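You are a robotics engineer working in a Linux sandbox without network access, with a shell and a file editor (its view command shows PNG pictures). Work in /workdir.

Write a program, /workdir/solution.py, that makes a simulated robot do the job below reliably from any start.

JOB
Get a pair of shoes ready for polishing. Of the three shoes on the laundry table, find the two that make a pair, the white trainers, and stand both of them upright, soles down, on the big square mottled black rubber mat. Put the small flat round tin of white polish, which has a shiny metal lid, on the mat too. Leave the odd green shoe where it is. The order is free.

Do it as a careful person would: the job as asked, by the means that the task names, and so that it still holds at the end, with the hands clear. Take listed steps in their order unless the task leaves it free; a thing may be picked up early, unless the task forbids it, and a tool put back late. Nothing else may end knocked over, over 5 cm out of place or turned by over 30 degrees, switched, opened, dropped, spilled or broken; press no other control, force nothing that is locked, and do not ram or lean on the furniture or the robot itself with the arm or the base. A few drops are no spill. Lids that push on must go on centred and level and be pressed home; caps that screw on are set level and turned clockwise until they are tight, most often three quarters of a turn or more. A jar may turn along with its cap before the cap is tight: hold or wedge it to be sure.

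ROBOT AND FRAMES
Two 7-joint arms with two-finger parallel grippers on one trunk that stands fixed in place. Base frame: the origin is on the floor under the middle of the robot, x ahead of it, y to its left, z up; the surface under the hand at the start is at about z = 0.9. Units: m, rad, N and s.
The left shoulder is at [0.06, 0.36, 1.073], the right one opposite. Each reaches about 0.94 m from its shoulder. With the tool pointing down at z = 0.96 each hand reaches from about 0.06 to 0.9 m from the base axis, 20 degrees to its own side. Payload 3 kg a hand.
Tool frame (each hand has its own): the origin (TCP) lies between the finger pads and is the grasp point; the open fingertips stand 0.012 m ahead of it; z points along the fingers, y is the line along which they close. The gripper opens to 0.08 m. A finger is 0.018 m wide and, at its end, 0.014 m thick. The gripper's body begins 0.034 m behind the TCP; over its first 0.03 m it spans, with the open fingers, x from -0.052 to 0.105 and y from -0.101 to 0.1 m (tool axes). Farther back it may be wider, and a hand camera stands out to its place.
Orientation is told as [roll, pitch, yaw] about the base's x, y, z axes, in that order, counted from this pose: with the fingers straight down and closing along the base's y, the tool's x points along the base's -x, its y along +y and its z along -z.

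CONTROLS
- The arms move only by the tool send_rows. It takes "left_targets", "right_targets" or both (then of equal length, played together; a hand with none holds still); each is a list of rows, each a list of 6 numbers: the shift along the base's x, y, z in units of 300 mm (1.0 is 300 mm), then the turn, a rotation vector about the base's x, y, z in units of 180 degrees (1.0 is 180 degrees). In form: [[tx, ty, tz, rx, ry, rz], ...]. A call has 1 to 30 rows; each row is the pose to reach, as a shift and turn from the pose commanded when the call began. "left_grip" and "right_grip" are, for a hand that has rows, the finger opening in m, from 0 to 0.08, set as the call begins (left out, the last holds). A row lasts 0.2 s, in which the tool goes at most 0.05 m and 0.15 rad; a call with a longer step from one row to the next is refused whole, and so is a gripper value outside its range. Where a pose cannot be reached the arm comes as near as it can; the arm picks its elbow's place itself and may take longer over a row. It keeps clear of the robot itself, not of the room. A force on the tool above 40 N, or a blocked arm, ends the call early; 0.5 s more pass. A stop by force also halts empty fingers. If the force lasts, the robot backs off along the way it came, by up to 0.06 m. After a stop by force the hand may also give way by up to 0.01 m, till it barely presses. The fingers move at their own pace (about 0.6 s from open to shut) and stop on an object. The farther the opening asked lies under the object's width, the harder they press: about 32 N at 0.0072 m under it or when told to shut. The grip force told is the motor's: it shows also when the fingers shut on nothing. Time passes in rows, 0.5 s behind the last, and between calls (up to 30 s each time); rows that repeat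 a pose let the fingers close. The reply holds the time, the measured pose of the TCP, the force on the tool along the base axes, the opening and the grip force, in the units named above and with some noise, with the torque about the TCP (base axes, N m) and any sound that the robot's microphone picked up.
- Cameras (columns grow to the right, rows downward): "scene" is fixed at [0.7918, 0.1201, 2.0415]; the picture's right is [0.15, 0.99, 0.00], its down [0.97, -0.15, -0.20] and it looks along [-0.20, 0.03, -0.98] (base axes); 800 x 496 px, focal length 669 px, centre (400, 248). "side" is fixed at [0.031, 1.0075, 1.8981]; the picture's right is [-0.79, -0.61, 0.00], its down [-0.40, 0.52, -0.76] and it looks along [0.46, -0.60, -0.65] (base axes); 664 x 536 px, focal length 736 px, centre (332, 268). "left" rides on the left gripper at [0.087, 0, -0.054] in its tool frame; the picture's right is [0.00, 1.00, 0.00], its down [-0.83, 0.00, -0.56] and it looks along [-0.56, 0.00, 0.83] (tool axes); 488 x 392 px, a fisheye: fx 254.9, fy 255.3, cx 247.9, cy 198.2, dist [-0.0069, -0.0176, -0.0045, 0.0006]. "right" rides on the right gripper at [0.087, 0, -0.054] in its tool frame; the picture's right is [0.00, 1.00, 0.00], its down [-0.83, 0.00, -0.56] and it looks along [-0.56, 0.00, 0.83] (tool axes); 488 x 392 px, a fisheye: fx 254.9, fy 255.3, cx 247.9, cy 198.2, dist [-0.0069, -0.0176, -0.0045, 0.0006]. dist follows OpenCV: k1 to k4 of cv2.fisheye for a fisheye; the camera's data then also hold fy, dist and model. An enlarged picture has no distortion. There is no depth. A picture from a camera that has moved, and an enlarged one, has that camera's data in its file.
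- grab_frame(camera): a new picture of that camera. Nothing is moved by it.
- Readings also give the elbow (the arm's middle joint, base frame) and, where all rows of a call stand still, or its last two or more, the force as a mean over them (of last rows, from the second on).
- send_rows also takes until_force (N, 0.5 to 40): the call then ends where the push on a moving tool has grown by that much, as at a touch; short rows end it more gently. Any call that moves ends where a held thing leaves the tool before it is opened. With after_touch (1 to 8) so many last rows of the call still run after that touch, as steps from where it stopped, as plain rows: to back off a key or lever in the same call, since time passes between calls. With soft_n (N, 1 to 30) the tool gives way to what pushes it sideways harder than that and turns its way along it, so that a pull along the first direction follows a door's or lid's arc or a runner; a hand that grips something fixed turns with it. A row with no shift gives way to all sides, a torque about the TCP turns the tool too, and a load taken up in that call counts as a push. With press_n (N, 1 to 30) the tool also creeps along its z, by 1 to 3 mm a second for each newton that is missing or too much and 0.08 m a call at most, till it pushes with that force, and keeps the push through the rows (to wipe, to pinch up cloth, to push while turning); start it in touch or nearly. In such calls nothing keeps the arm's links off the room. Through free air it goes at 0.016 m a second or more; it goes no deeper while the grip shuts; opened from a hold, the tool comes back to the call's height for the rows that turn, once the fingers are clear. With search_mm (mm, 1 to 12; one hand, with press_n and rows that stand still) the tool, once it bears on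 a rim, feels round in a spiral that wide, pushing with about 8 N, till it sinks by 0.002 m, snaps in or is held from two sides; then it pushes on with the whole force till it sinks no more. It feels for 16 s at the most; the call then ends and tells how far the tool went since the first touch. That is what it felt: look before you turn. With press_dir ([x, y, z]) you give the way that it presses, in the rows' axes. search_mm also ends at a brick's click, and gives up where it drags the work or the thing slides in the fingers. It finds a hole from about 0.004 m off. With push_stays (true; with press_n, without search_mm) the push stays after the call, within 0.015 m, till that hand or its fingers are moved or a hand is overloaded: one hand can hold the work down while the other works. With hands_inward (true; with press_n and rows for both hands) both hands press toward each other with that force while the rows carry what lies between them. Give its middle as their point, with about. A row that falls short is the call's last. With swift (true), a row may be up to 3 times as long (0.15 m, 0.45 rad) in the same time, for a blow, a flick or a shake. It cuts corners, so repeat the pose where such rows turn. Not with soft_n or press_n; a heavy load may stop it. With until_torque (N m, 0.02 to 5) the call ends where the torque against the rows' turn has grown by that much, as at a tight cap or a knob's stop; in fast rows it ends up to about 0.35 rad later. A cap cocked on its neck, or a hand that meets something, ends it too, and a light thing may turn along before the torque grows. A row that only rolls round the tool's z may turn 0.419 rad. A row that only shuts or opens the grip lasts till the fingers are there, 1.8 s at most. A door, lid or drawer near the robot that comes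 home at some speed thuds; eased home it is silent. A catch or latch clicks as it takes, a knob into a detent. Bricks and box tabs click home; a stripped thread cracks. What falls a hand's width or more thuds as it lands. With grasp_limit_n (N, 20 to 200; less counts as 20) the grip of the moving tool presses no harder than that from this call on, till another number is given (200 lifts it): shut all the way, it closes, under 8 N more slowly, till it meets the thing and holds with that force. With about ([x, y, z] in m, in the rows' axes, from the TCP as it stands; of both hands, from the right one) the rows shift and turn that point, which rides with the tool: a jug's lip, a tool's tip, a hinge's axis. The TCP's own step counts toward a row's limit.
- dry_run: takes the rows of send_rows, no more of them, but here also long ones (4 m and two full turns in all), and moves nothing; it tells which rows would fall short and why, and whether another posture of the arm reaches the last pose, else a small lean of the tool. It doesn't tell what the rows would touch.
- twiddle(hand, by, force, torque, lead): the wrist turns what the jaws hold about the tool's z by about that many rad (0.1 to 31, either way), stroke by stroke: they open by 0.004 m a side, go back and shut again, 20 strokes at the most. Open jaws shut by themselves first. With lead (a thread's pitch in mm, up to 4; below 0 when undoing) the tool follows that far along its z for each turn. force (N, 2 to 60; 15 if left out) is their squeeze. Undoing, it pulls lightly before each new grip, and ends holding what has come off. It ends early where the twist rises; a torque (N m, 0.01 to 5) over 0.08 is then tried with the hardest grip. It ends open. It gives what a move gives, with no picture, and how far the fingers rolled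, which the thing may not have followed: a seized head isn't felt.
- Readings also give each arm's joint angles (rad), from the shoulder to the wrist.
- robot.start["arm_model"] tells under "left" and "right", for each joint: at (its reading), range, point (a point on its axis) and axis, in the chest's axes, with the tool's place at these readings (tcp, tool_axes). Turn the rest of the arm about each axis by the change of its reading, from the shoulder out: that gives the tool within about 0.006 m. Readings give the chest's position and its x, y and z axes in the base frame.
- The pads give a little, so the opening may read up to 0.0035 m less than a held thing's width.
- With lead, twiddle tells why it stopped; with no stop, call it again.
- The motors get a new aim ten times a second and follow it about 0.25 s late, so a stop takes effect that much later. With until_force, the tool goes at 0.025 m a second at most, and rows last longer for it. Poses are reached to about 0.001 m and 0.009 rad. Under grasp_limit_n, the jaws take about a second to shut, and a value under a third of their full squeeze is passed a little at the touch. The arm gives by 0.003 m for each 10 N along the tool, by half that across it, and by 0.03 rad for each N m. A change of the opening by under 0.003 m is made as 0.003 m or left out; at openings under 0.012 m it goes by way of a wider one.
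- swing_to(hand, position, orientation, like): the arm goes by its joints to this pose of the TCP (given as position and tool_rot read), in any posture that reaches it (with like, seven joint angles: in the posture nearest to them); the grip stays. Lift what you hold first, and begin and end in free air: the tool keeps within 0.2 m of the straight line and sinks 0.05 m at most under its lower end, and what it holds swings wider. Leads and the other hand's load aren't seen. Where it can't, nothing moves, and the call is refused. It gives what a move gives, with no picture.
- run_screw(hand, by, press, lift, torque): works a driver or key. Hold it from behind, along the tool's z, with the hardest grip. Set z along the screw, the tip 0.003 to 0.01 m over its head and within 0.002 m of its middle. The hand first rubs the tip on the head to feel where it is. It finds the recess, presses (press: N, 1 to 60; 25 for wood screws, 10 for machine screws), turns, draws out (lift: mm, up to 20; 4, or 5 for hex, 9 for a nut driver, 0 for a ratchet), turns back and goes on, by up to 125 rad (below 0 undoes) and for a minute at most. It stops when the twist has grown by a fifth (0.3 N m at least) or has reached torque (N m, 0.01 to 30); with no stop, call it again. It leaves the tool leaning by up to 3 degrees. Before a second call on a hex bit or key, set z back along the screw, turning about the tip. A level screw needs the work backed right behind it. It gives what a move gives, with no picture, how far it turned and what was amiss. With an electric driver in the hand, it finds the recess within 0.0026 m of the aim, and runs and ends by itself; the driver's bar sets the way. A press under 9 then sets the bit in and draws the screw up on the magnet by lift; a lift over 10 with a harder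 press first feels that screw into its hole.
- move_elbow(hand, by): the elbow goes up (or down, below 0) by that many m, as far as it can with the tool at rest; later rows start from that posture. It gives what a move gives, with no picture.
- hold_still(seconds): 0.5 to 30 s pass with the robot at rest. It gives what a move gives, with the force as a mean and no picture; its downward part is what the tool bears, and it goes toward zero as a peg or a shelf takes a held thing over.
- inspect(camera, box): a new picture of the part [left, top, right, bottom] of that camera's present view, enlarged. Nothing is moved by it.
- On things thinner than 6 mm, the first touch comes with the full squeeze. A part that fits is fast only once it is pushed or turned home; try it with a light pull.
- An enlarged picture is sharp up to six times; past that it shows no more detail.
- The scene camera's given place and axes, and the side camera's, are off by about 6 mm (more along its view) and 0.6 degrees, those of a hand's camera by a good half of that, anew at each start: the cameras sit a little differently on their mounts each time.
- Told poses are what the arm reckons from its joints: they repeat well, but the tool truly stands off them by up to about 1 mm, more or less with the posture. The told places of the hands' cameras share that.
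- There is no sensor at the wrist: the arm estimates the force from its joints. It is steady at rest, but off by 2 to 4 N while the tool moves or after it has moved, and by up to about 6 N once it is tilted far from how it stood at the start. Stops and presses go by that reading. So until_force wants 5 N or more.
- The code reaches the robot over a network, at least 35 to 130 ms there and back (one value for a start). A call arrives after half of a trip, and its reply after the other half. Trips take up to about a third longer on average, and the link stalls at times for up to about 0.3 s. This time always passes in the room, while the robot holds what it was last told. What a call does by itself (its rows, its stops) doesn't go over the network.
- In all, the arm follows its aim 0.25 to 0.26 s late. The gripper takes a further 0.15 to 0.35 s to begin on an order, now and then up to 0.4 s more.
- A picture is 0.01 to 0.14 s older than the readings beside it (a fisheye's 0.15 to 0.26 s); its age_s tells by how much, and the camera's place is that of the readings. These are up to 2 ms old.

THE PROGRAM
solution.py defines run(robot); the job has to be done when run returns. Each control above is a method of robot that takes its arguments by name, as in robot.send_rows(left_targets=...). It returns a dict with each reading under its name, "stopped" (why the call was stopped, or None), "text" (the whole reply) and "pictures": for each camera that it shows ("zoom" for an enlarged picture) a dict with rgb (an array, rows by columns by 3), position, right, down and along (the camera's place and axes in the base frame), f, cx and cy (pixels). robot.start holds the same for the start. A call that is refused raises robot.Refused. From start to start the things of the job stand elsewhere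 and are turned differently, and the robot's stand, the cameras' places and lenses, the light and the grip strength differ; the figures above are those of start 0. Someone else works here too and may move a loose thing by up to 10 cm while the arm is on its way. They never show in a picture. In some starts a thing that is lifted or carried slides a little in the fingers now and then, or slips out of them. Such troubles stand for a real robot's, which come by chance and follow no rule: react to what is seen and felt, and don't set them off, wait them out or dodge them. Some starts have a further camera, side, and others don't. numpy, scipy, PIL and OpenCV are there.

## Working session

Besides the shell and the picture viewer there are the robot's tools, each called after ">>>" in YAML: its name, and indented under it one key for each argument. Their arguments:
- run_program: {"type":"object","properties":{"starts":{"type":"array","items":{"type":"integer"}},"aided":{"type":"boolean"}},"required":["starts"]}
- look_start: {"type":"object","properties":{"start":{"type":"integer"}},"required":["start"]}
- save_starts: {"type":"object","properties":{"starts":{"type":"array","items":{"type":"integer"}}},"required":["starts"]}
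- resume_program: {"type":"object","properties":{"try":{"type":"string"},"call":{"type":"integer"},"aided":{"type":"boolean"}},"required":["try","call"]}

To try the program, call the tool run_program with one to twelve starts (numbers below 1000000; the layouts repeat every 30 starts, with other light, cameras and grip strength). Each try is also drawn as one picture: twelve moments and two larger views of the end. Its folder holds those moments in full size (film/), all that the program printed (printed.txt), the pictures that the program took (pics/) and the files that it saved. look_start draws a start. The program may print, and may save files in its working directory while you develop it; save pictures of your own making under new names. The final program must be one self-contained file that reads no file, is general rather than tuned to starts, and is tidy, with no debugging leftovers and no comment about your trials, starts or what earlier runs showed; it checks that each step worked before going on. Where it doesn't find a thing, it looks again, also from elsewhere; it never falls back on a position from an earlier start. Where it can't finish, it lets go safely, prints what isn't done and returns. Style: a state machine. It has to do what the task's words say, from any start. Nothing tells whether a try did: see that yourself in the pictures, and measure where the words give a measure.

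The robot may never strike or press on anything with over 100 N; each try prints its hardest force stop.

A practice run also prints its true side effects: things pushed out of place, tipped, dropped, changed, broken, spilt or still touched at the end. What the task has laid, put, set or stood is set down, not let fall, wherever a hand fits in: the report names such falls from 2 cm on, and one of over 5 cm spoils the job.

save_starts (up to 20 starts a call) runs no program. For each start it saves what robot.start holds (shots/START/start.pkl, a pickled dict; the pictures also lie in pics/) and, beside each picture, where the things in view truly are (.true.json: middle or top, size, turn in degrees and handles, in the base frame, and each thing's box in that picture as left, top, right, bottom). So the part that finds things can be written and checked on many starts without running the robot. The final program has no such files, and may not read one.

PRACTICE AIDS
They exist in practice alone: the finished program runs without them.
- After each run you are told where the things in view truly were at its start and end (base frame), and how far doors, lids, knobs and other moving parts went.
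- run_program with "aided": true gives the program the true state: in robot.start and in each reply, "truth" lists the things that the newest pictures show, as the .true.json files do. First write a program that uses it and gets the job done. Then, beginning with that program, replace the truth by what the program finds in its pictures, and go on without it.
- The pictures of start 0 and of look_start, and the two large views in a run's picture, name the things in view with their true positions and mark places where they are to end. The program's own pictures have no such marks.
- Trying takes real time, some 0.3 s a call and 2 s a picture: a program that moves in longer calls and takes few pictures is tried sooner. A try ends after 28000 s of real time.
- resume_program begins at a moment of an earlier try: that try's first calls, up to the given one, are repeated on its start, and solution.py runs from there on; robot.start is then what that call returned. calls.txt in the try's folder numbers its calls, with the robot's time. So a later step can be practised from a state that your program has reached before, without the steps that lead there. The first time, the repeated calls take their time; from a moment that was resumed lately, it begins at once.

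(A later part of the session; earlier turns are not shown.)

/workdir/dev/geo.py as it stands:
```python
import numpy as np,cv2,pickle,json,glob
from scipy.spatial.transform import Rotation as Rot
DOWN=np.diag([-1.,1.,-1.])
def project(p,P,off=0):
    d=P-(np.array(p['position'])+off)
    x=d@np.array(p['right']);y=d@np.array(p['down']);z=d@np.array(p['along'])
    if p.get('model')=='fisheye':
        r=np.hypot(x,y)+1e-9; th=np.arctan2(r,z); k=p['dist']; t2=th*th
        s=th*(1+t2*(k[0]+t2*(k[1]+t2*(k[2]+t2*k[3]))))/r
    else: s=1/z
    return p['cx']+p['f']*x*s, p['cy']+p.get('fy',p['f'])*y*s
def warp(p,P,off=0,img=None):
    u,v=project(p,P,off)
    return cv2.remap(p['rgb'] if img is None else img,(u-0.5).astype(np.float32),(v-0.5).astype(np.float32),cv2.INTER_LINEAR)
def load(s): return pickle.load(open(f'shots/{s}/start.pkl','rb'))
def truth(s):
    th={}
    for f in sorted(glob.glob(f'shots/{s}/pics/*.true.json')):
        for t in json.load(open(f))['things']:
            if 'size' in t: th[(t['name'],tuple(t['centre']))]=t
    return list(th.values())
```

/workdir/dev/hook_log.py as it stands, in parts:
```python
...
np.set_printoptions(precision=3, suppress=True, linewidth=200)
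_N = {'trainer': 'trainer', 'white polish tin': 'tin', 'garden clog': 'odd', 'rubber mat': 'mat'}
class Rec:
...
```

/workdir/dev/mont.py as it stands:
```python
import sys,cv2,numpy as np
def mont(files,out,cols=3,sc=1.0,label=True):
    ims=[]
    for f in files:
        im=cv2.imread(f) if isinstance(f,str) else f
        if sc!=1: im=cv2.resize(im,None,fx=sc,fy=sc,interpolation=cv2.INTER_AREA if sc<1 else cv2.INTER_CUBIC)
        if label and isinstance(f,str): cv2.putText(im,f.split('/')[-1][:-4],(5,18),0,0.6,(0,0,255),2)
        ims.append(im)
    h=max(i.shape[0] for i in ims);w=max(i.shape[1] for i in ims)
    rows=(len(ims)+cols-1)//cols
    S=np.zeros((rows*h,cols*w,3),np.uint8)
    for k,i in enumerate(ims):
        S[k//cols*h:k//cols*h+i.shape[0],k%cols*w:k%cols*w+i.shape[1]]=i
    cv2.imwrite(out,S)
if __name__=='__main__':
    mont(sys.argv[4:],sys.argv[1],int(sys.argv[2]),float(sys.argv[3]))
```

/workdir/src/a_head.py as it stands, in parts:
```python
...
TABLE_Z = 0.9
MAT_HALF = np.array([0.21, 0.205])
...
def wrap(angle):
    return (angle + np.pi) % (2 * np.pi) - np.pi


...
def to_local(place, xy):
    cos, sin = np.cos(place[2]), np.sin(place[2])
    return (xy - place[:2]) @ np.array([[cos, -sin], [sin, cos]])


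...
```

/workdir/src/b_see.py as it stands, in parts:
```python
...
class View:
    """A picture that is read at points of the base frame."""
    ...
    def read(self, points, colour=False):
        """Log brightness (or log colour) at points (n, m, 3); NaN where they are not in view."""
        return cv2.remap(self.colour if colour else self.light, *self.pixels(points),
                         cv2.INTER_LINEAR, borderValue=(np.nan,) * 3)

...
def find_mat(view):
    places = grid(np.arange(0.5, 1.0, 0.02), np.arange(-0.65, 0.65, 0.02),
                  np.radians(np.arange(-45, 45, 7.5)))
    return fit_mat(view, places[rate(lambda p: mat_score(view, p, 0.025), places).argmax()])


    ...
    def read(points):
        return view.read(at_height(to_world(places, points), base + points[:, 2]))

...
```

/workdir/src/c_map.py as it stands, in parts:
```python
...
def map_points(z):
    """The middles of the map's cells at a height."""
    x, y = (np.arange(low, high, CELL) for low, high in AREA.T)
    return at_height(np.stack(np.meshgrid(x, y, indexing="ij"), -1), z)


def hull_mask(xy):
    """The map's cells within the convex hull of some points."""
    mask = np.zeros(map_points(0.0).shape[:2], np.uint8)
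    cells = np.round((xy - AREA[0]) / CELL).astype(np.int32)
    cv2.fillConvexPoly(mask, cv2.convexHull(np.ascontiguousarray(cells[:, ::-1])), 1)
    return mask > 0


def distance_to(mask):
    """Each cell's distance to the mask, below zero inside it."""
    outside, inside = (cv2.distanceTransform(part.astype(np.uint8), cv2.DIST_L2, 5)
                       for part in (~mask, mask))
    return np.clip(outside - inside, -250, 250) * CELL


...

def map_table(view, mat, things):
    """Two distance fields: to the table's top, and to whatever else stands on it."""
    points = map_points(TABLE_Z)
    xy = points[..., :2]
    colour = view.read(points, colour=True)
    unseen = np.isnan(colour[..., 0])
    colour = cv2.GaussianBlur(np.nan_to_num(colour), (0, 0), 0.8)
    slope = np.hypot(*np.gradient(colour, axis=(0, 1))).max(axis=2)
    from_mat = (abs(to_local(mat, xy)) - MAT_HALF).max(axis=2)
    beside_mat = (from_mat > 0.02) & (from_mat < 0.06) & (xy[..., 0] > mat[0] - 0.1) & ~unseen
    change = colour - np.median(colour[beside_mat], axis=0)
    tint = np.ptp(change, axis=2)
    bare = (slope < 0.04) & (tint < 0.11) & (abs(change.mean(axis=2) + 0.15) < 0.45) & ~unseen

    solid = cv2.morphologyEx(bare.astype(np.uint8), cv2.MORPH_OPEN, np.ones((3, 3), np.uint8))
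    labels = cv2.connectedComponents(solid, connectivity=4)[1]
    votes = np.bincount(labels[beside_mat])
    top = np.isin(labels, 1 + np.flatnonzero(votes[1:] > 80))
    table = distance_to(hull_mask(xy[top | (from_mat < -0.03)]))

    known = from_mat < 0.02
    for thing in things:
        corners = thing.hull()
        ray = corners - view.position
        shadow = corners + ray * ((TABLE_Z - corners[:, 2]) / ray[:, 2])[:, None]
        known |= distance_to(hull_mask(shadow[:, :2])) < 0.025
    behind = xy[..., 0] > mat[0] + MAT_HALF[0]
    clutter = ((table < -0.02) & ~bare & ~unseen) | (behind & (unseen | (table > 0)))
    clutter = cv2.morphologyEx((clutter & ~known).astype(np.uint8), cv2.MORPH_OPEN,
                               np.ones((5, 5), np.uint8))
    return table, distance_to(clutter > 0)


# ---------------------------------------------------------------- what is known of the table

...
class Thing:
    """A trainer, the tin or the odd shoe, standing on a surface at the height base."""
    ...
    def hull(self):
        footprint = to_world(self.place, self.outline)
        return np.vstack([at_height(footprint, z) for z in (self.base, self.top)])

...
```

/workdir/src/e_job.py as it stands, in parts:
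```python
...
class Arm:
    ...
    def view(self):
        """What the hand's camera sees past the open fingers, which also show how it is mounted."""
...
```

```bash
cd /workdir; cut -c1-260 runs/007_start0/printed.txt | head -70; ls runs/007_start16 runs/007_start16/pics
```

```text
   #5 pic scene tin[0.587 0.478 0.912]-3.0/0 mat[ 0.672 -0.182  0.904]90.0/0 trainer[0.556 0.208 0.945]111.0/0 trainer[0.748 0.345 0.945]-102.0/0 odd[0.662 0.577 0.945]177.0/0
   #8 pic right tin[0.587 0.478 0.912]-3.0/0 mat[ 0.672 -0.182  0.904]90.0/0 trainer[0.556 0.208 0.945]111.0/0 trainer[0.748 0.345 0.945]-102.0/0 odd[0.662 0.577 0.945]177.0/0
   #9 pic scene tin[0.587 0.478 0.912]-3.0/0 mat[ 0.672 -0.182  0.904]90.0/0 trainer[0.556 0.208 0.945]111.0/0 trainer[0.748 0.345 0.945]-102.0/0 odd[0.662 0.577 0.945]177.0/0
CALIB [ 0.003 -0.012  0.   ]
   #12 pic scene tin[0.587 0.478 0.912]-3.0/0 mat[ 0.672 -0.182  0.904]90.0/0 trainer[0.556 0.208 0.945]111.0/0 trainer[0.748 0.345 0.945]-102.0/0 odd[0.662 0.577 0.945]177.0/0
SURVEY mat [ 0.672 -0.182  0.   ] tin[ 0.587  0.478 -0.052] trainer[0.556 0.208 1.937] trainer[ 0.748  0.345 -1.78 ] odd[0.662 0.577 3.089]
PLAN trainer right turn 0 p 0.00 r 0.00 drag False h 0.04 relay False cost 1.4 [0.556 0.208 1.937] [ 0.614 -0.05   2.539] [ 0.614 -0.05   2.539] [ 0.672 -0.307  3.142]
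   #15 pic right tin[0.587 0.478 0.912]-3.0/0 mat[ 0.672 -0.182  0.904]90.0/0 trainer[0.556 0.208 0.945]111.0/0 trainer[0.748 0.345 0.945]-102.0/0 odd[0.662 0.577 0.945]177.0/0
   #17 pic right tin[0.587 0.478 0.912]-3.0/0 mat[ 0.672 -0.182  0.904]90.0/0 trainer[0.556 0.208 0.945]111.0/0 trainer[0.748 0.345 0.945]-102.0/0 odd[0.662 0.577 0.945]177.0/0
AIM [0.556 0.208 1.937] GRIP
   #19 t=33.5 right [0.5752, 0.1578, 0.971] [0.0, 0.002, 1.936] w 0.0801 F [-0.1, 0.4, 2.2] T [-0.04, 0.16, 0.08] 
   #20 t=36.6 right [0.5619, 0.1912, 0.9611] [0.0, 0.004, 1.936] w 0.0801 F [-0.6, 0.1, 1.1] T [-0.08, 0.01, -0.12] 
   #21 t=38.4 right [0.5621, 0.1911, 0.9621] [-0.002, -0.005, 1.936] w 0.0683 F [-3.1, -1.8, 4.1] T [-0.24, -0.02, -0.05] 
   #22 t=39.4 right [0.562, 0.1912, 1.0002] [0.003, 0.003, 1.936] w 0.0683 F [-0.5, 0.0, -4.7] T [-0.16, -0.1, 0.04] 
   #23 t=42.3 right [0.6292, -0.059, 1.0002] [-0.004, 0.002, 2.54] w 0.0683 F [-0.6, 0.7, -5.3] T [0.06, -0.03, 0.01] 
   #24 t=45.3 right [0.6894, -0.3074, 1.0013] [0.002, 0.002, 3.14] w 0.0678 F [-1.6, 1.2, -5.4] T [-0.19, -0.09, 0.16] 
   #25 t=48.3 right [0.6908, -0.3067, 0.9739] [-0.002, -0.002, -3.133] w 0.0678 F [-1.0, 0.3, -4.7] T [-0.2, -0.1, 0.09] stopped in row 12 (right hand): the force on the tool changed by as much as was asked; the commanded pose now 
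   #32 pic scene tin[0.587 0.478 0.912]-3.0/0 mat[ 0.672 -0.182  0.904]90.0/0 trainer[ 0.669 -0.307  0.953]180.0/0 trainer[0.748 0.345 0.945]-102.0/0 odd[0.662 0.577 0.945]177.0/0
SURVEY mat [ 0.672 -0.182  0.   ] tin[ 0.587  0.478 -0.052] trainer[ 0.669 -0.307  3.142] trainer[ 0.748  0.345 -1.78 ] odd[0.662 0.577 3.089]
PLAN trainer left turn 0 p 0.00 r -0.11 drag False h 0.04 relay False cost 3.8 [ 0.748  0.345 -1.78 ] [ 0.69   0.084 -0.89 ] [ 0.69   0.084 -0.89 ] [ 0.632 -0.177 -0.   ]
   #35 pic left tin[0.587 0.478 0.912]-3.0/0 mat[ 0.672 -0.182  0.904]90.0/0 trainer[ 0.669 -0.307  0.953]180.0/0 trainer[0.748 0.345 0.945]-102.0/0 odd[0.662 0.577 0.945]177.0/0
   #37 pic left tin[0.587 0.478 0.912]-3.0/0 mat[ 0.672 -0.182  0.904]90.0/0 trainer[ 0.669 -0.307  0.953]180.0/0 trainer[0.748 0.345 0.945]-102.0/0 odd[0.662 0.577 0.945]177.0/0
AIM [ 0.748  0.345 -1.78 ] GRIP
   #39 t=74.5 left [0.7603, 0.3966, 0.9755] [-0.112, 0.0, -1.779] w 0.0801 F [0.2, 0.2, 0.0] T [-0.08, 0.09, 0.15] 
   #40 t=77.6 left [0.7531, 0.3618, 0.9656] [-0.113, 0.0, -1.78] w 0.0801 F [0.1, 1.0, -0.6] T [-0.31, 0.1, 0.18] 
   #41 t=79.9 left [0.7532, 0.3626, 0.966] [-0.112, 0.0, -1.782] w 0.0686 F [2.2, 0.6, -0.8] T [-0.06, 0.28, -0.03] 
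   #42 t=80.9 left [0.7534, 0.3623, 1.0047] [-0.11, 0.002, -1.78] w 0.0686 F [0.1, 0.3, -6.7] T [-0.07, 0.08, -0.09] 
   #43 t=82.8 left [0.7183, 0.2383, 1.0055] [-0.101, -0.002, -1.36] w 0.0095 F [0.0, -0.6, 0.0] T [-0.17, -0.03, -0.03] stopped in row 7 (left hand): the held thing left the tool; the commanded pose is now the measured one
trainer: it slipped out of the fingers
   #50 pic scene tin[0.587 0.478 0.912]-3.0/0 mat[ 0.672 -0.182  0.904]90.0/0 trainer[ 0.669 -0.307  0.953]180.0/0 trainer[0.707 0.279 0.945]-80.0/0 odd[0.662 0.577 0.945]177.0/0
SURVEY mat [ 0.672 -0.182  0.   ] tin[ 0.587  0.478 -0.052] trainer[ 0.669 -0.307  3.142] trainer[ 0.707  0.279 -1.396] odd[0.662 0.577 3.089]
PLAN trainer left turn 0 p 0.00 r -0.22 drag False h 0.04 relay False cost 3.8 [ 0.707  0.279 -1.396] [ 0.679  0.051 -0.698] [ 0.679  0.051 -0.698] [ 0.652 -0.177  0.   ]
   #53 pic left tin[0.587 0.478 0.912]-3.0/0 mat[ 0.672 -0.182  0.904]90.0/0 trainer[ 0.669 -0.307  0.953]180.0/0 trainer[0.707 0.279 0.945]-80.0/0 odd[0.662 0.577 0.945]177.0/0
   #55 pic left tin[0.587 0.478 0.912]-3.0/0 mat[ 0.672 -0.182  0.904]90.0/0 trainer[ 0.669 -0.307  0.953]180.0/0 trainer[0.707 0.279 0.945]-80.0/0 odd[0.662 0.577 0.945]177.0/0
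AIM [ 0.707  0.279 -1.396] GRIP
   #57 t=106.4 left [0.7005, 0.3315, 0.9802] [-0.222, -0.005, -1.393] w 0.0801 F [1.1, 0.2, -1.4] T [-0.12, 0.18, 0.16] 
   #58 t=109.6 left [0.7063, 0.2969, 0.9701] [-0.22, 0.0, -1.398] w 0.0801 F [1.7, 0.7, -2.0] T [-0.19, 0.32, -0.02] 
   #59 t=111.5 left [0.7062, 0.2971, 0.9704] [-0.227, 0.0, -1.396] w 0.0692 F [3.2, 0.2, 1.2] T [-0.16, 0.32, 0.03] 
   #60 t=112.5 left [0.7068, 0.2978, 1.0083] [-0.208, 0.007, -1.398] w 0.0692 F [0.3, 0.0, -6.8] T [-0.13, -0.06, -0.11] 
   #61 t=114.4 left [0.6889, 0.1965, 1.0093] [-0.218, -0.005, -1.098] w 0.0 F [-0.1, -0.3, 0.4] T [0.0, -0.11, -0.05] stopped in row 5 (left hand): the held thing left the tool; the commanded pose is now the measured one
trainer: it slipped out of the fingers
   #68 pic scene tin[0.587 0.478 0.912]-3.0/0 mat[ 0.672 -0.182  0.904]90.0/0 trainer[ 0.669 -0.307  0.953]180.0/0 trainer[0.704 0.248 0.945]-82.0/0 odd[0.662 0.577 0.945]177.0/0
SURVEY mat [ 0.672 -0.182  0.   ] tin[ 0.587  0.478 -0.052] trainer[ 0.669 -0.307  3.142] trainer[ 0.704  0.248 -1.431] odd[0.662 0.577 3.089]
PLAN trainer left turn 0 p 0.24 r 0.11 drag False h 0.04 relay False cost 4.1 [ 0.704  0.248 -1.431] [ 0.678  0.036 -2.286] [ 0.678  0.036 -2.286] [ 0.652 -0.177 -3.142]
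   #71 pic left tin[0.587 0.478 0.912]-3.0/0 mat[ 0.672 -0.182  0.904]90.0/0 trainer[ 0.669 -0.307  0.953]180.0/0 trainer[0.704 0.248 0.945]-82.0/0 odd[0.662 0.577 0.945]177.0/0
   #73 pic left tin[0.587 0.478 0.912]-3.0/0 mat[ 0.672 -0.182  0.904]90.0/0 trainer[ 0.669 -0.307  0.953]180.0/0 trainer[0.704 0.248 0.945]-82.0/0 odd[0.662 0.577 0.945]177.0/0
AIM [ 0.704  0.248 -1.431] GRIP
   #75 t=135.9 left [0.6956, 0.3002, 0.982] [0.105, 0.246, -1.436] w 0.0798 F [0.4, 0.6, -0.3] T [-0.29, 0.2, 0.14] 
   #76 t=139.0 left [0.7002, 0.2657, 0.9719] [0.112, 0.234, -1.433] w 0.0798 F [0.9, 1.1, -0.8] T [-0.2, -0.04, 0.07] 
   #77 t=141.0 left [0.6993, 0.2661, 0.9724] [0.117, 0.234, -1.431] w 0.0669 F [-1.5, -0.1, -1.4] T [-0.14, -0.1, -0.07] 
   #78 t=142.0 left [0.7001, 0.2652, 1.0116] [0.105, 0.241, -1.426] w 0.0669 F [0.5, -0.5, -6.3] T [-0.18, -0.09, 0.04] 
   #79 t=145.1 left [0.6893, 0.0497, 1.0115] [0.106, 0.239, -2.29] w 0.0664 F [0.3, 0.8, -7.1] T [-0.23, -0.03, 0.13] 
   #80 t=148.1 left [0.6704, -0.1752, 1.013] [0.115, 0.238, -3.134] w 0.0661 F [-0.1, 0.2, -6.2] T [-0.25, 0.04, 0.08] 
   #81 t=151.0 left [0.6703, -0.1747, 0.9876] [0.113, 0.237, 3.14] w 0.0661 F [0.2, 0.8, -6.0] T [-0.4, -0.1, 0.08] stopped in row 12 (left hand): the force on the tool changed by as much as was asked; the commanded pose now l
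   #88 pic scene tin[0.587 0.478 0.912]-3.0/0 mat[ 0.672 -0.182  0.904]90.0/0 trainer[ 0.669 -0.307  0.953]180.0/0 trainer[ 0.651 -0.17   0.953]-179.0/0 odd[0.662 0.577 0.945]177.0/0
SURVEY mat [ 0.672 -0.182  0.   ] tin[ 0.587  0.478 -0.052] trainer[ 0.669 -0.307  3.142] trainer[ 0.651 -0.17  -3.124] odd[0.662 0.577 3.089]
PLAN tin left turn 0 p -0.20 r 0.00 drag False h 0.04 relay False cost 3.3 [0.587 0.478 1.571] [0.58  0.347 1.571] [0.58  0.347 1.571] [ 0.572 -0.047 -1.047]
   #91 pic left tin[0.587 0.478 0.912]-3.0/0 mat[ 0.672 -0.182  0.904]90.0/0 trainer[ 0.669 -0.307  0.953]180.0/0 trainer[ 0.651 -0.17   0.953]-179.0/0 odd[0.662 0.577 0.945]177.0/0
   #93 pic left tin[0.587 0.478 0.912]-3.0/0 mat[ 0.672 -0.182  0.904]90.0/0 trainer[ 0.669 -0.307  0.953]180.0/0 trainer[ 0.651 -0.17   0.953]-179.0/0 odd[0.662 0.577 0.945]177.0/0
AIM [0.587 0.478 1.571] GRIP
   #95 t=179.4 left [0.5876, 0.4778, 0.9315] [0.002, -0.203, 1.576] w 0.0801 F [0.8, 0.1, -0.6] T [-0.21, 0.03, 0.19] 
   #96 t=181.2 left [0.5864, 0.4784, 0.9164] [-0.005, -0.202, 1.569] w 0.0801 F [0.8, -0.2, -0.6] T [-0.26, -0.05, 0.17] 
   #97 t=183.5 left [0.5864, 0.4782, 0.9166] [-0.005, -0.195, 1.571] w 0.072 F [0.3, -0.2, -0.5] T [-0.21, -0.04, 0.14] 
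   #98 t=184.5 left [0.587, 0.4782, 0.9549] [0.005, -0.197, 1.569] w 0.072 F [0.5, 1.0, -1.3] T [-0.37, 0.07, 0.01] 
   #99 t=186.3 left [0.58, 0.3461, 0.9569] [0.004, -0.206, 1.569] w 0.072 F [-0.5, 1.7, -1.3] T [-0.31, -0.08, -0.08] 
   #100 t=192.8 left [0.5736, 0.0279, 0.956] [-0.005, -0.197, -0.544] w 0.072 F [1.1, 1.0, -1.9] T [-0.31, 0.1, 0.04] 
   #101 t=195.0 left [0.5726, -0.047, 0.9564] [0.004, -0.206, -1.049] w 0.072 F [1.1, 1.1, -1.5] T [-0.21, 0.11, 0.1] 
   #102 t=198.4 left [0.5723, -0.0468, 0.9244] [-0.002, -0.203, -1.049] w 0.072 F [-0.4, -0.8, -1.8] T [0.04, -0.04, 0.19] stopped in row 14 (left hand): the force on the tool changed by as much as was asked; the commanded pose now l
   #109 pic scene tin[ 0.572 -0.047  0.92 ]-153.0/0 mat[ 0.672 -0.182  0.904]90.0/0 trainer[ 0.669 -0.307  0.953]180.0/0 trainer[ 0.651 -0.17   0.953]-179.0/0 odd[0.662 0.577 0.945]177.0/0
SURVEY mat [ 0.672 -0.182  0.   ] tin[ 0.572 -0.047 -2.67 ] trainer[ 0.669 -0.307  3.142] trainer[ 0.651 -0.17  -3.124] odd[0.662 0.577 3.089]
runs/007_start16:
calls.txt
film
film.png
pics
printed.txt
rec_007_scene.pkl
rec_010_right.pkl
rec_011_scene.pkl
rec_014_scene.pkl
rec_017_left.pkl
rec_019_left.pkl
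rec_030_scene.pkl
solution.py

runs/007_start16/pics:
000_left.json
000_left.png
000_right.json
000_right.png
000_scene.json
000_scene.png
000_side.json
000_side.png
008_scene.json
008_scene.png
011_right.json
011_right.png
012_scene.json
012_scene.png
015_scene.json
015_scene.png
019_left.json
019_left.png
021_left.json
021_left.png
035_scene.json
035_scene.png
```

View /workdir/runs/007_start0/film.png

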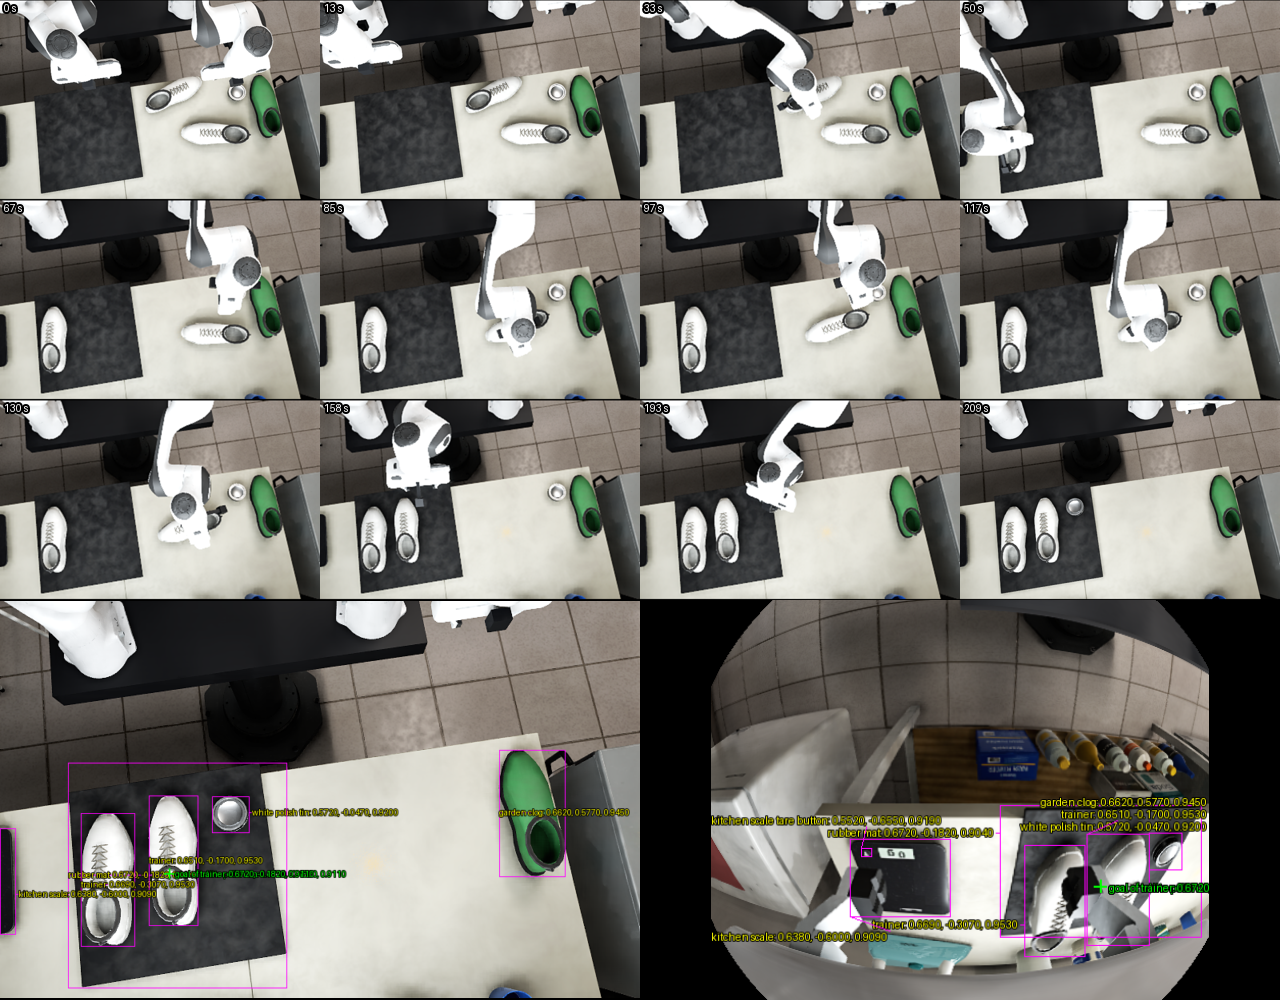

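```bash
cd /workdir; cat > dev/recs.py <<'E'
import sys,glob,pickle,os; sys.path.insert(0,'/workdir/dev')
from mont import mont
exec(''.join(open(f).read() for f in sorted(glob.glob('/workdir/src/*.py'))))
np.set_printoptions(precision=3,suppress=True,linewidth=200)
N={'trainer':'trainer','white polish tin':'tin','garden clog':'odd','rubber mat':'mat'}
def recs(run,names=None):
    R=sorted(glob.glob(f'{run}/rec_*.pkl')); P=[p for p in sorted(glob.glob(f'{run}/pics/*.png')) if not os.path.basename(p).startswith('000')]
    if len(R)!=len(P): print('MISMATCH',run,len(R),len(P))
    for r,p in zip(R,P):
        d=pickle.load(open(r,'rb'))
        if names and d['name'] not in names: continue
        assert d['name'] in p,(r,p)
        d['file']=p; d['pic']['rgb']=cv2.imread(p)[:,:,::-1].copy()
        d['T']=[(N[t['name']],np.r_[t['centre'][:2],np.radians(t['yaw'])],t['foot_top_z'][0],t['tilt']) for t in d['truth'] or [] if t['name'] in N and 'size' in t]
        yield d
def overlay(v,tb,cl,label=''):
    im=np.clip(np.exp(np.nan_to_num(v.read(map_points(.9),True)))-16,0,255).astype(np.uint8)[:,:,::-1].copy()
    im[cl<0]=im[cl<0]//2+np.uint8([0,0,127]); im[abs(tb)<0.005]=(255,0,0)
    im=np.ascontiguousarray(im[::-1,::-1]); cv2.putText(im,label,(5,25),0,0.6,(0,255,255),2); return im
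E
cat > dev/t7.py <<'E'
from recs import *
ims=[]
for run in sys.argv[1:]:
    d=list(recs(run,['scene']))[2]; v=View(d['pic'])
    T=d['T']; mat=[p for n,p,_,_ in T if n=='mat'][0]; mat[2]=wrap(4*mat[2])/4
    m,_=find_mat(v); v=View(d['pic'],[*(mat-m)[:2],0])
    things=[Thing(n,p) for n,p,_,_ in T if n!='mat']
    ims.append(overlay(v,*map_table(v,mat,things),run[-11:]))
mont(ims,'dev/m.png',4,1 if len(ims)>4 else 1.8)
E
python3 dev/t7.py runs/007_start0 runs/007_start16; tail -3 runs/007_start16/calls.txt; sed -n 1,20p runs/007_start16/calls.txt
```

```text
28 52.4 s send_rows
29 53.2 s send_rows
30 53.2 s grab_frame
1 0.8 s send_rows
2 2.8 s send_rows
3 3.5 s send_rows
4 4.3 s send_rows
5 7.6 s send_rows
6 8.4 s send_rows
7 8.4 s grab_frame
8 11.7 s send_rows
9 13.2 s send_rows
10 13.2 s grab_frame
11 13.3 s grab_frame
12 16.1 s send_rows
13 16.9 s send_rows
14 16.9 s grab_frame
15 29.5 s send_rows
16 30.5 s send_rows
17 30.6 s grab_frame
18 32.0 s send_rows
19 32.1 s grab_frame
20 32.9 s send_rows
```

View /workdir/dev/m.png

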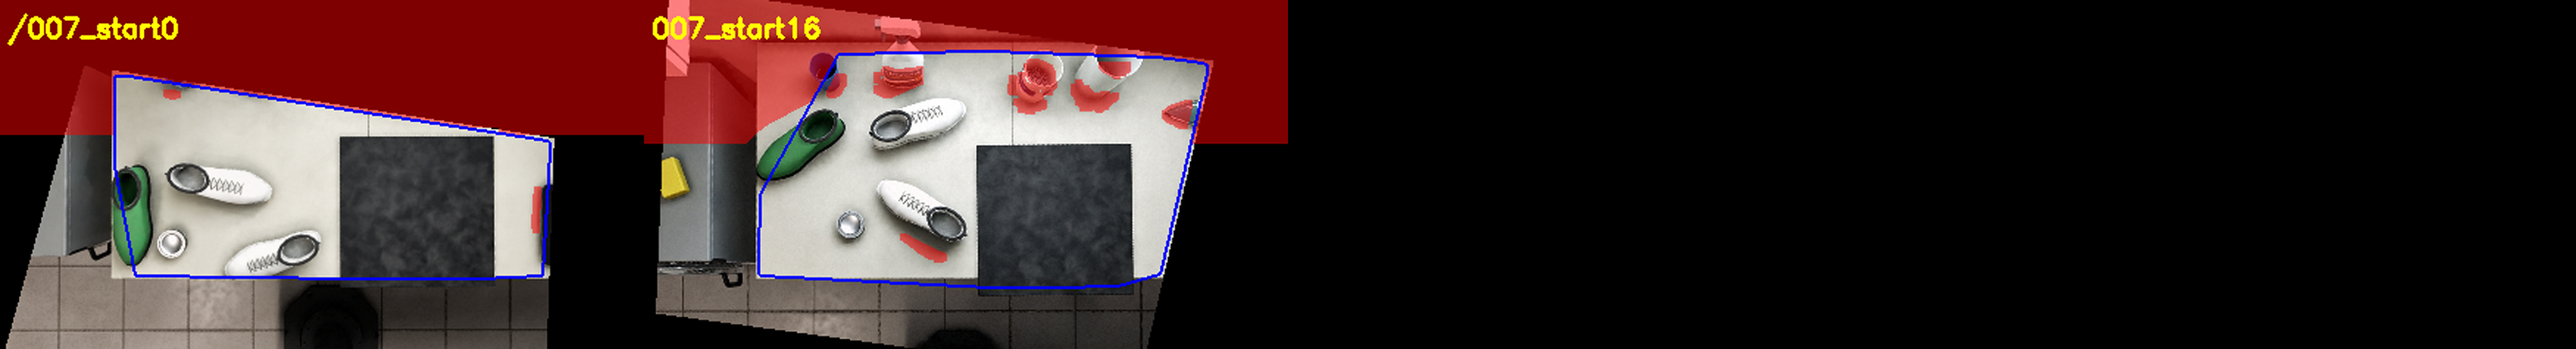

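```bash
cd /workdir; cat > dev/t8.py <<'E'
from recs import *
from geo import load,truth
ims=[]
for s in (16,4,11,14,18,5):
    v=View(load(s)['pictures']['scene']); m,_=find_mat(v)
    points=map_points(.9); xy=points[...,:2]
    c=v.read(points,True); un=np.isnan(c[...,0]); c=cv2.GaussianBlur(np.nan_to_num(c),(0,0),0.8)
    slope=np.hypot(*np.gradient(c,axis=(0,1))).max(axis=2)
    L=c.mean(2); dog=abs(L-cv2.GaussianBlur(L,(0,0),1.5))
    fm=(abs(to_local(m,xy))-MAT_HALF).max(axis=2); bm=(fm>.02)&(fm<.06)&(xy[...,0]>m[0]-.1)&~un
    ch=c-np.median(c[bm],0); tint=np.ptp(ch,axis=2)
    f=lambda a,s:cv2.applyColorMap(np.clip(a/s*255,0,255).astype(np.uint8)[::-1,::-1],cv2.COLORMAP_JET)
    ims+=[np.clip(np.exp(c)-16,0,255).astype(np.uint8)[::-1,::-1,::-1],f(slope,.12),f(dog,.04),f(tint,.3)]
mont(ims,'dev/m.png',4,1)
E
python3 dev/t8.py
```

```text
(no output)
```

View /workdir/dev/m.png

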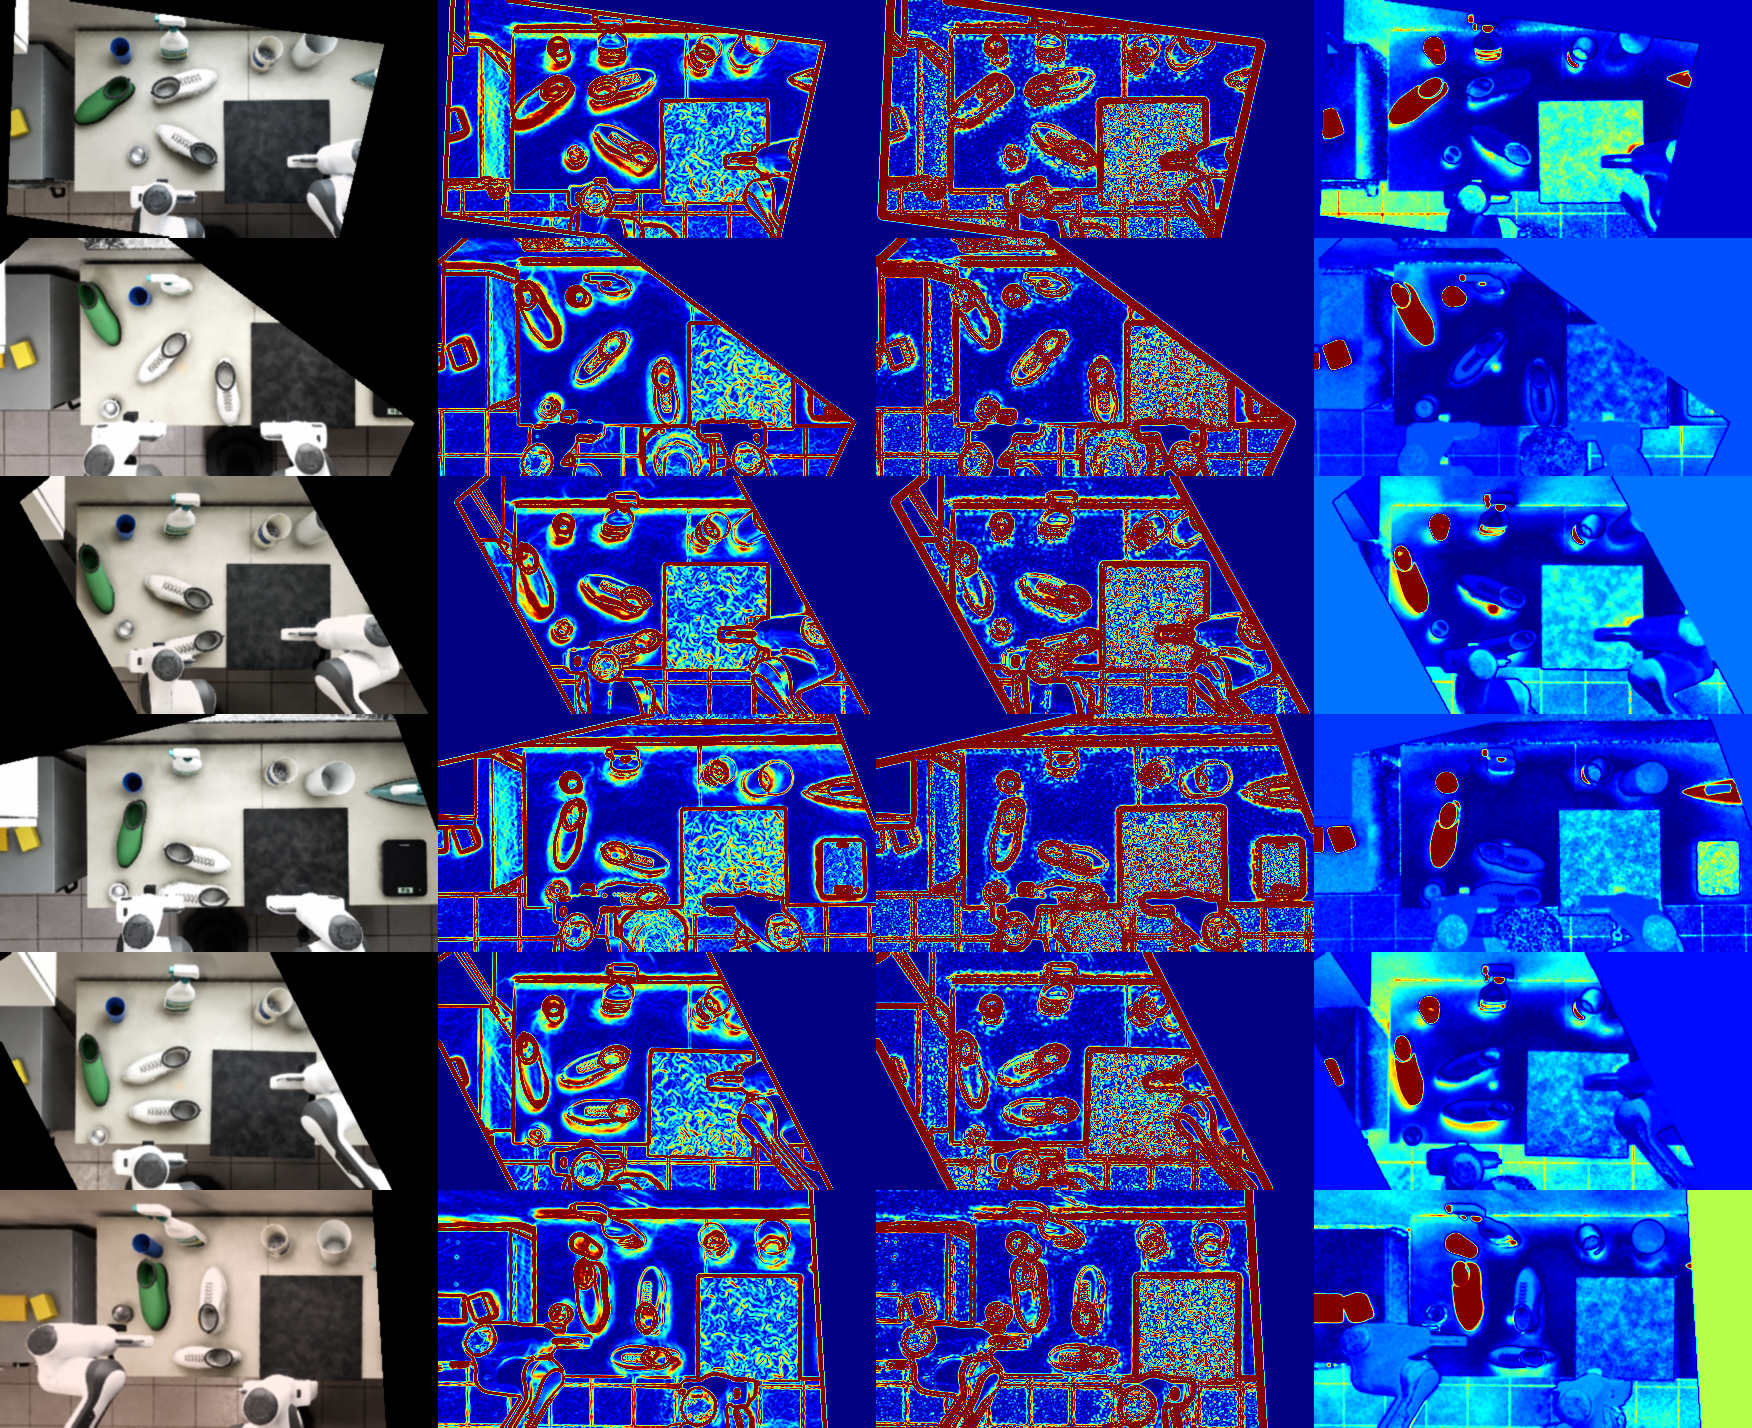

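```bash
cd /workdir; python3 - <<'E'
s=open('src/c_map.py').read()
a=s.index('def map_table'); b=s.index('# ---------------------------------------------------------------- what is known')
s=s[:a]+'''def map_table(view, mat, things):
    """Two distance fields: to the table's top, and to whatever else stands on it.
    Things have sharp outlines, which shadows and stains have not."""
    points = map_points(TABLE_Z)
    xy = points[..., :2]
    light = view.read(points)
    unseen = np.isnan(light)
    light = cv2.GaussianBlur(np.nan_to_num(light), (0, 0), 0.8)
    sharp = abs(light - cv2.GaussianBlur(light, (0, 0), 1.5)) > 0.035
    smooth = morph(~(sharp | unseen), cv2.MORPH_OPEN, 5)

    from_mat = (abs(to_local(mat, xy)) - MAT_HALF).max(axis=2)
    beside_mat = (from_mat > 0.02) & (from_mat < 0.05) & (xy[..., 0] > mat[0] - 0.1)
    labels = cv2.connectedComponents(smooth.astype(np.uint8), connectivity=4)[1]
    votes = np.bincount(labels[beside_mat])
    bare = np.isin(labels, 1 + np.flatnonzero(votes[1:] > 80))
    low, high = np.percentile(xy[bare | (from_mat < -0.07)], [0.1, 99.9], axis=0)
    table = np.maximum(low - xy, xy - high).max(axis=2) - 0.01

    known = from_mat < 0.02
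    for thing in things:
        corners = thing.hull()
        ray = corners - view.position
        behind = corners + ray * ((TABLE_Z - corners[:, 2]) / ray[:, 2])[:, None]
        known |= distance_to(hull_mask(behind[:, :2])) < 0.025
    inside, at_back = table < -0.02, xy[..., 0] > mat[0] + MAT_HALF[0]
    clutter = np.where(inside & ~unseen, ~bare & ~smooth, at_back) & ~known
    clutter = morph(morph(clutter, cv2.MORPH_OPEN, 6), cv2.MORPH_CLOSE, 15)
    return table, distance_to(clutter) + 0.008


'''+s[b:]
s=s.replace('''def distance_to(mask):''','''def morph(mask, operation, size):
    disc = cv2.getStructuringElement(cv2.MORPH_ELLIPSE, (size, size))
    return cv2.morphologyEx(mask.astype(np.uint8), operation, disc) > 0


def distance_to(mask):''')
s=s.replace("cv2.MORPH_OPEN, 6","cv2.MORPH_OPEN, 7")
open('src/c_map.py','w').write(s)
E
cat > dev/t4.py <<'E'
from recs import *
from geo import load,truth
ims=[]
for s in range(20):
    d=load(s); T=[(N[t['name']],np.r_[t['centre'][:2],np.radians(t['yaw'])]) for t in truth(s) if t['name'] in N]; v=View(d['pictures']['scene'])
    mat=[p for n,p in T if n=='mat'][0]; mat[2]=wrap(4*mat[2])/4
    m,_=find_mat(v); v=View(d['pictures']['scene'],[*(mat-m)[:2],0])
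    ims.append(overlay(v,*map_table(v,mat,[Thing(n,p) for n,p in T if n!='mat']),str(s)))
mont(ims,'dev/m.png',4)
E
python3 dev/t4.py
```

```text
(no output)
```

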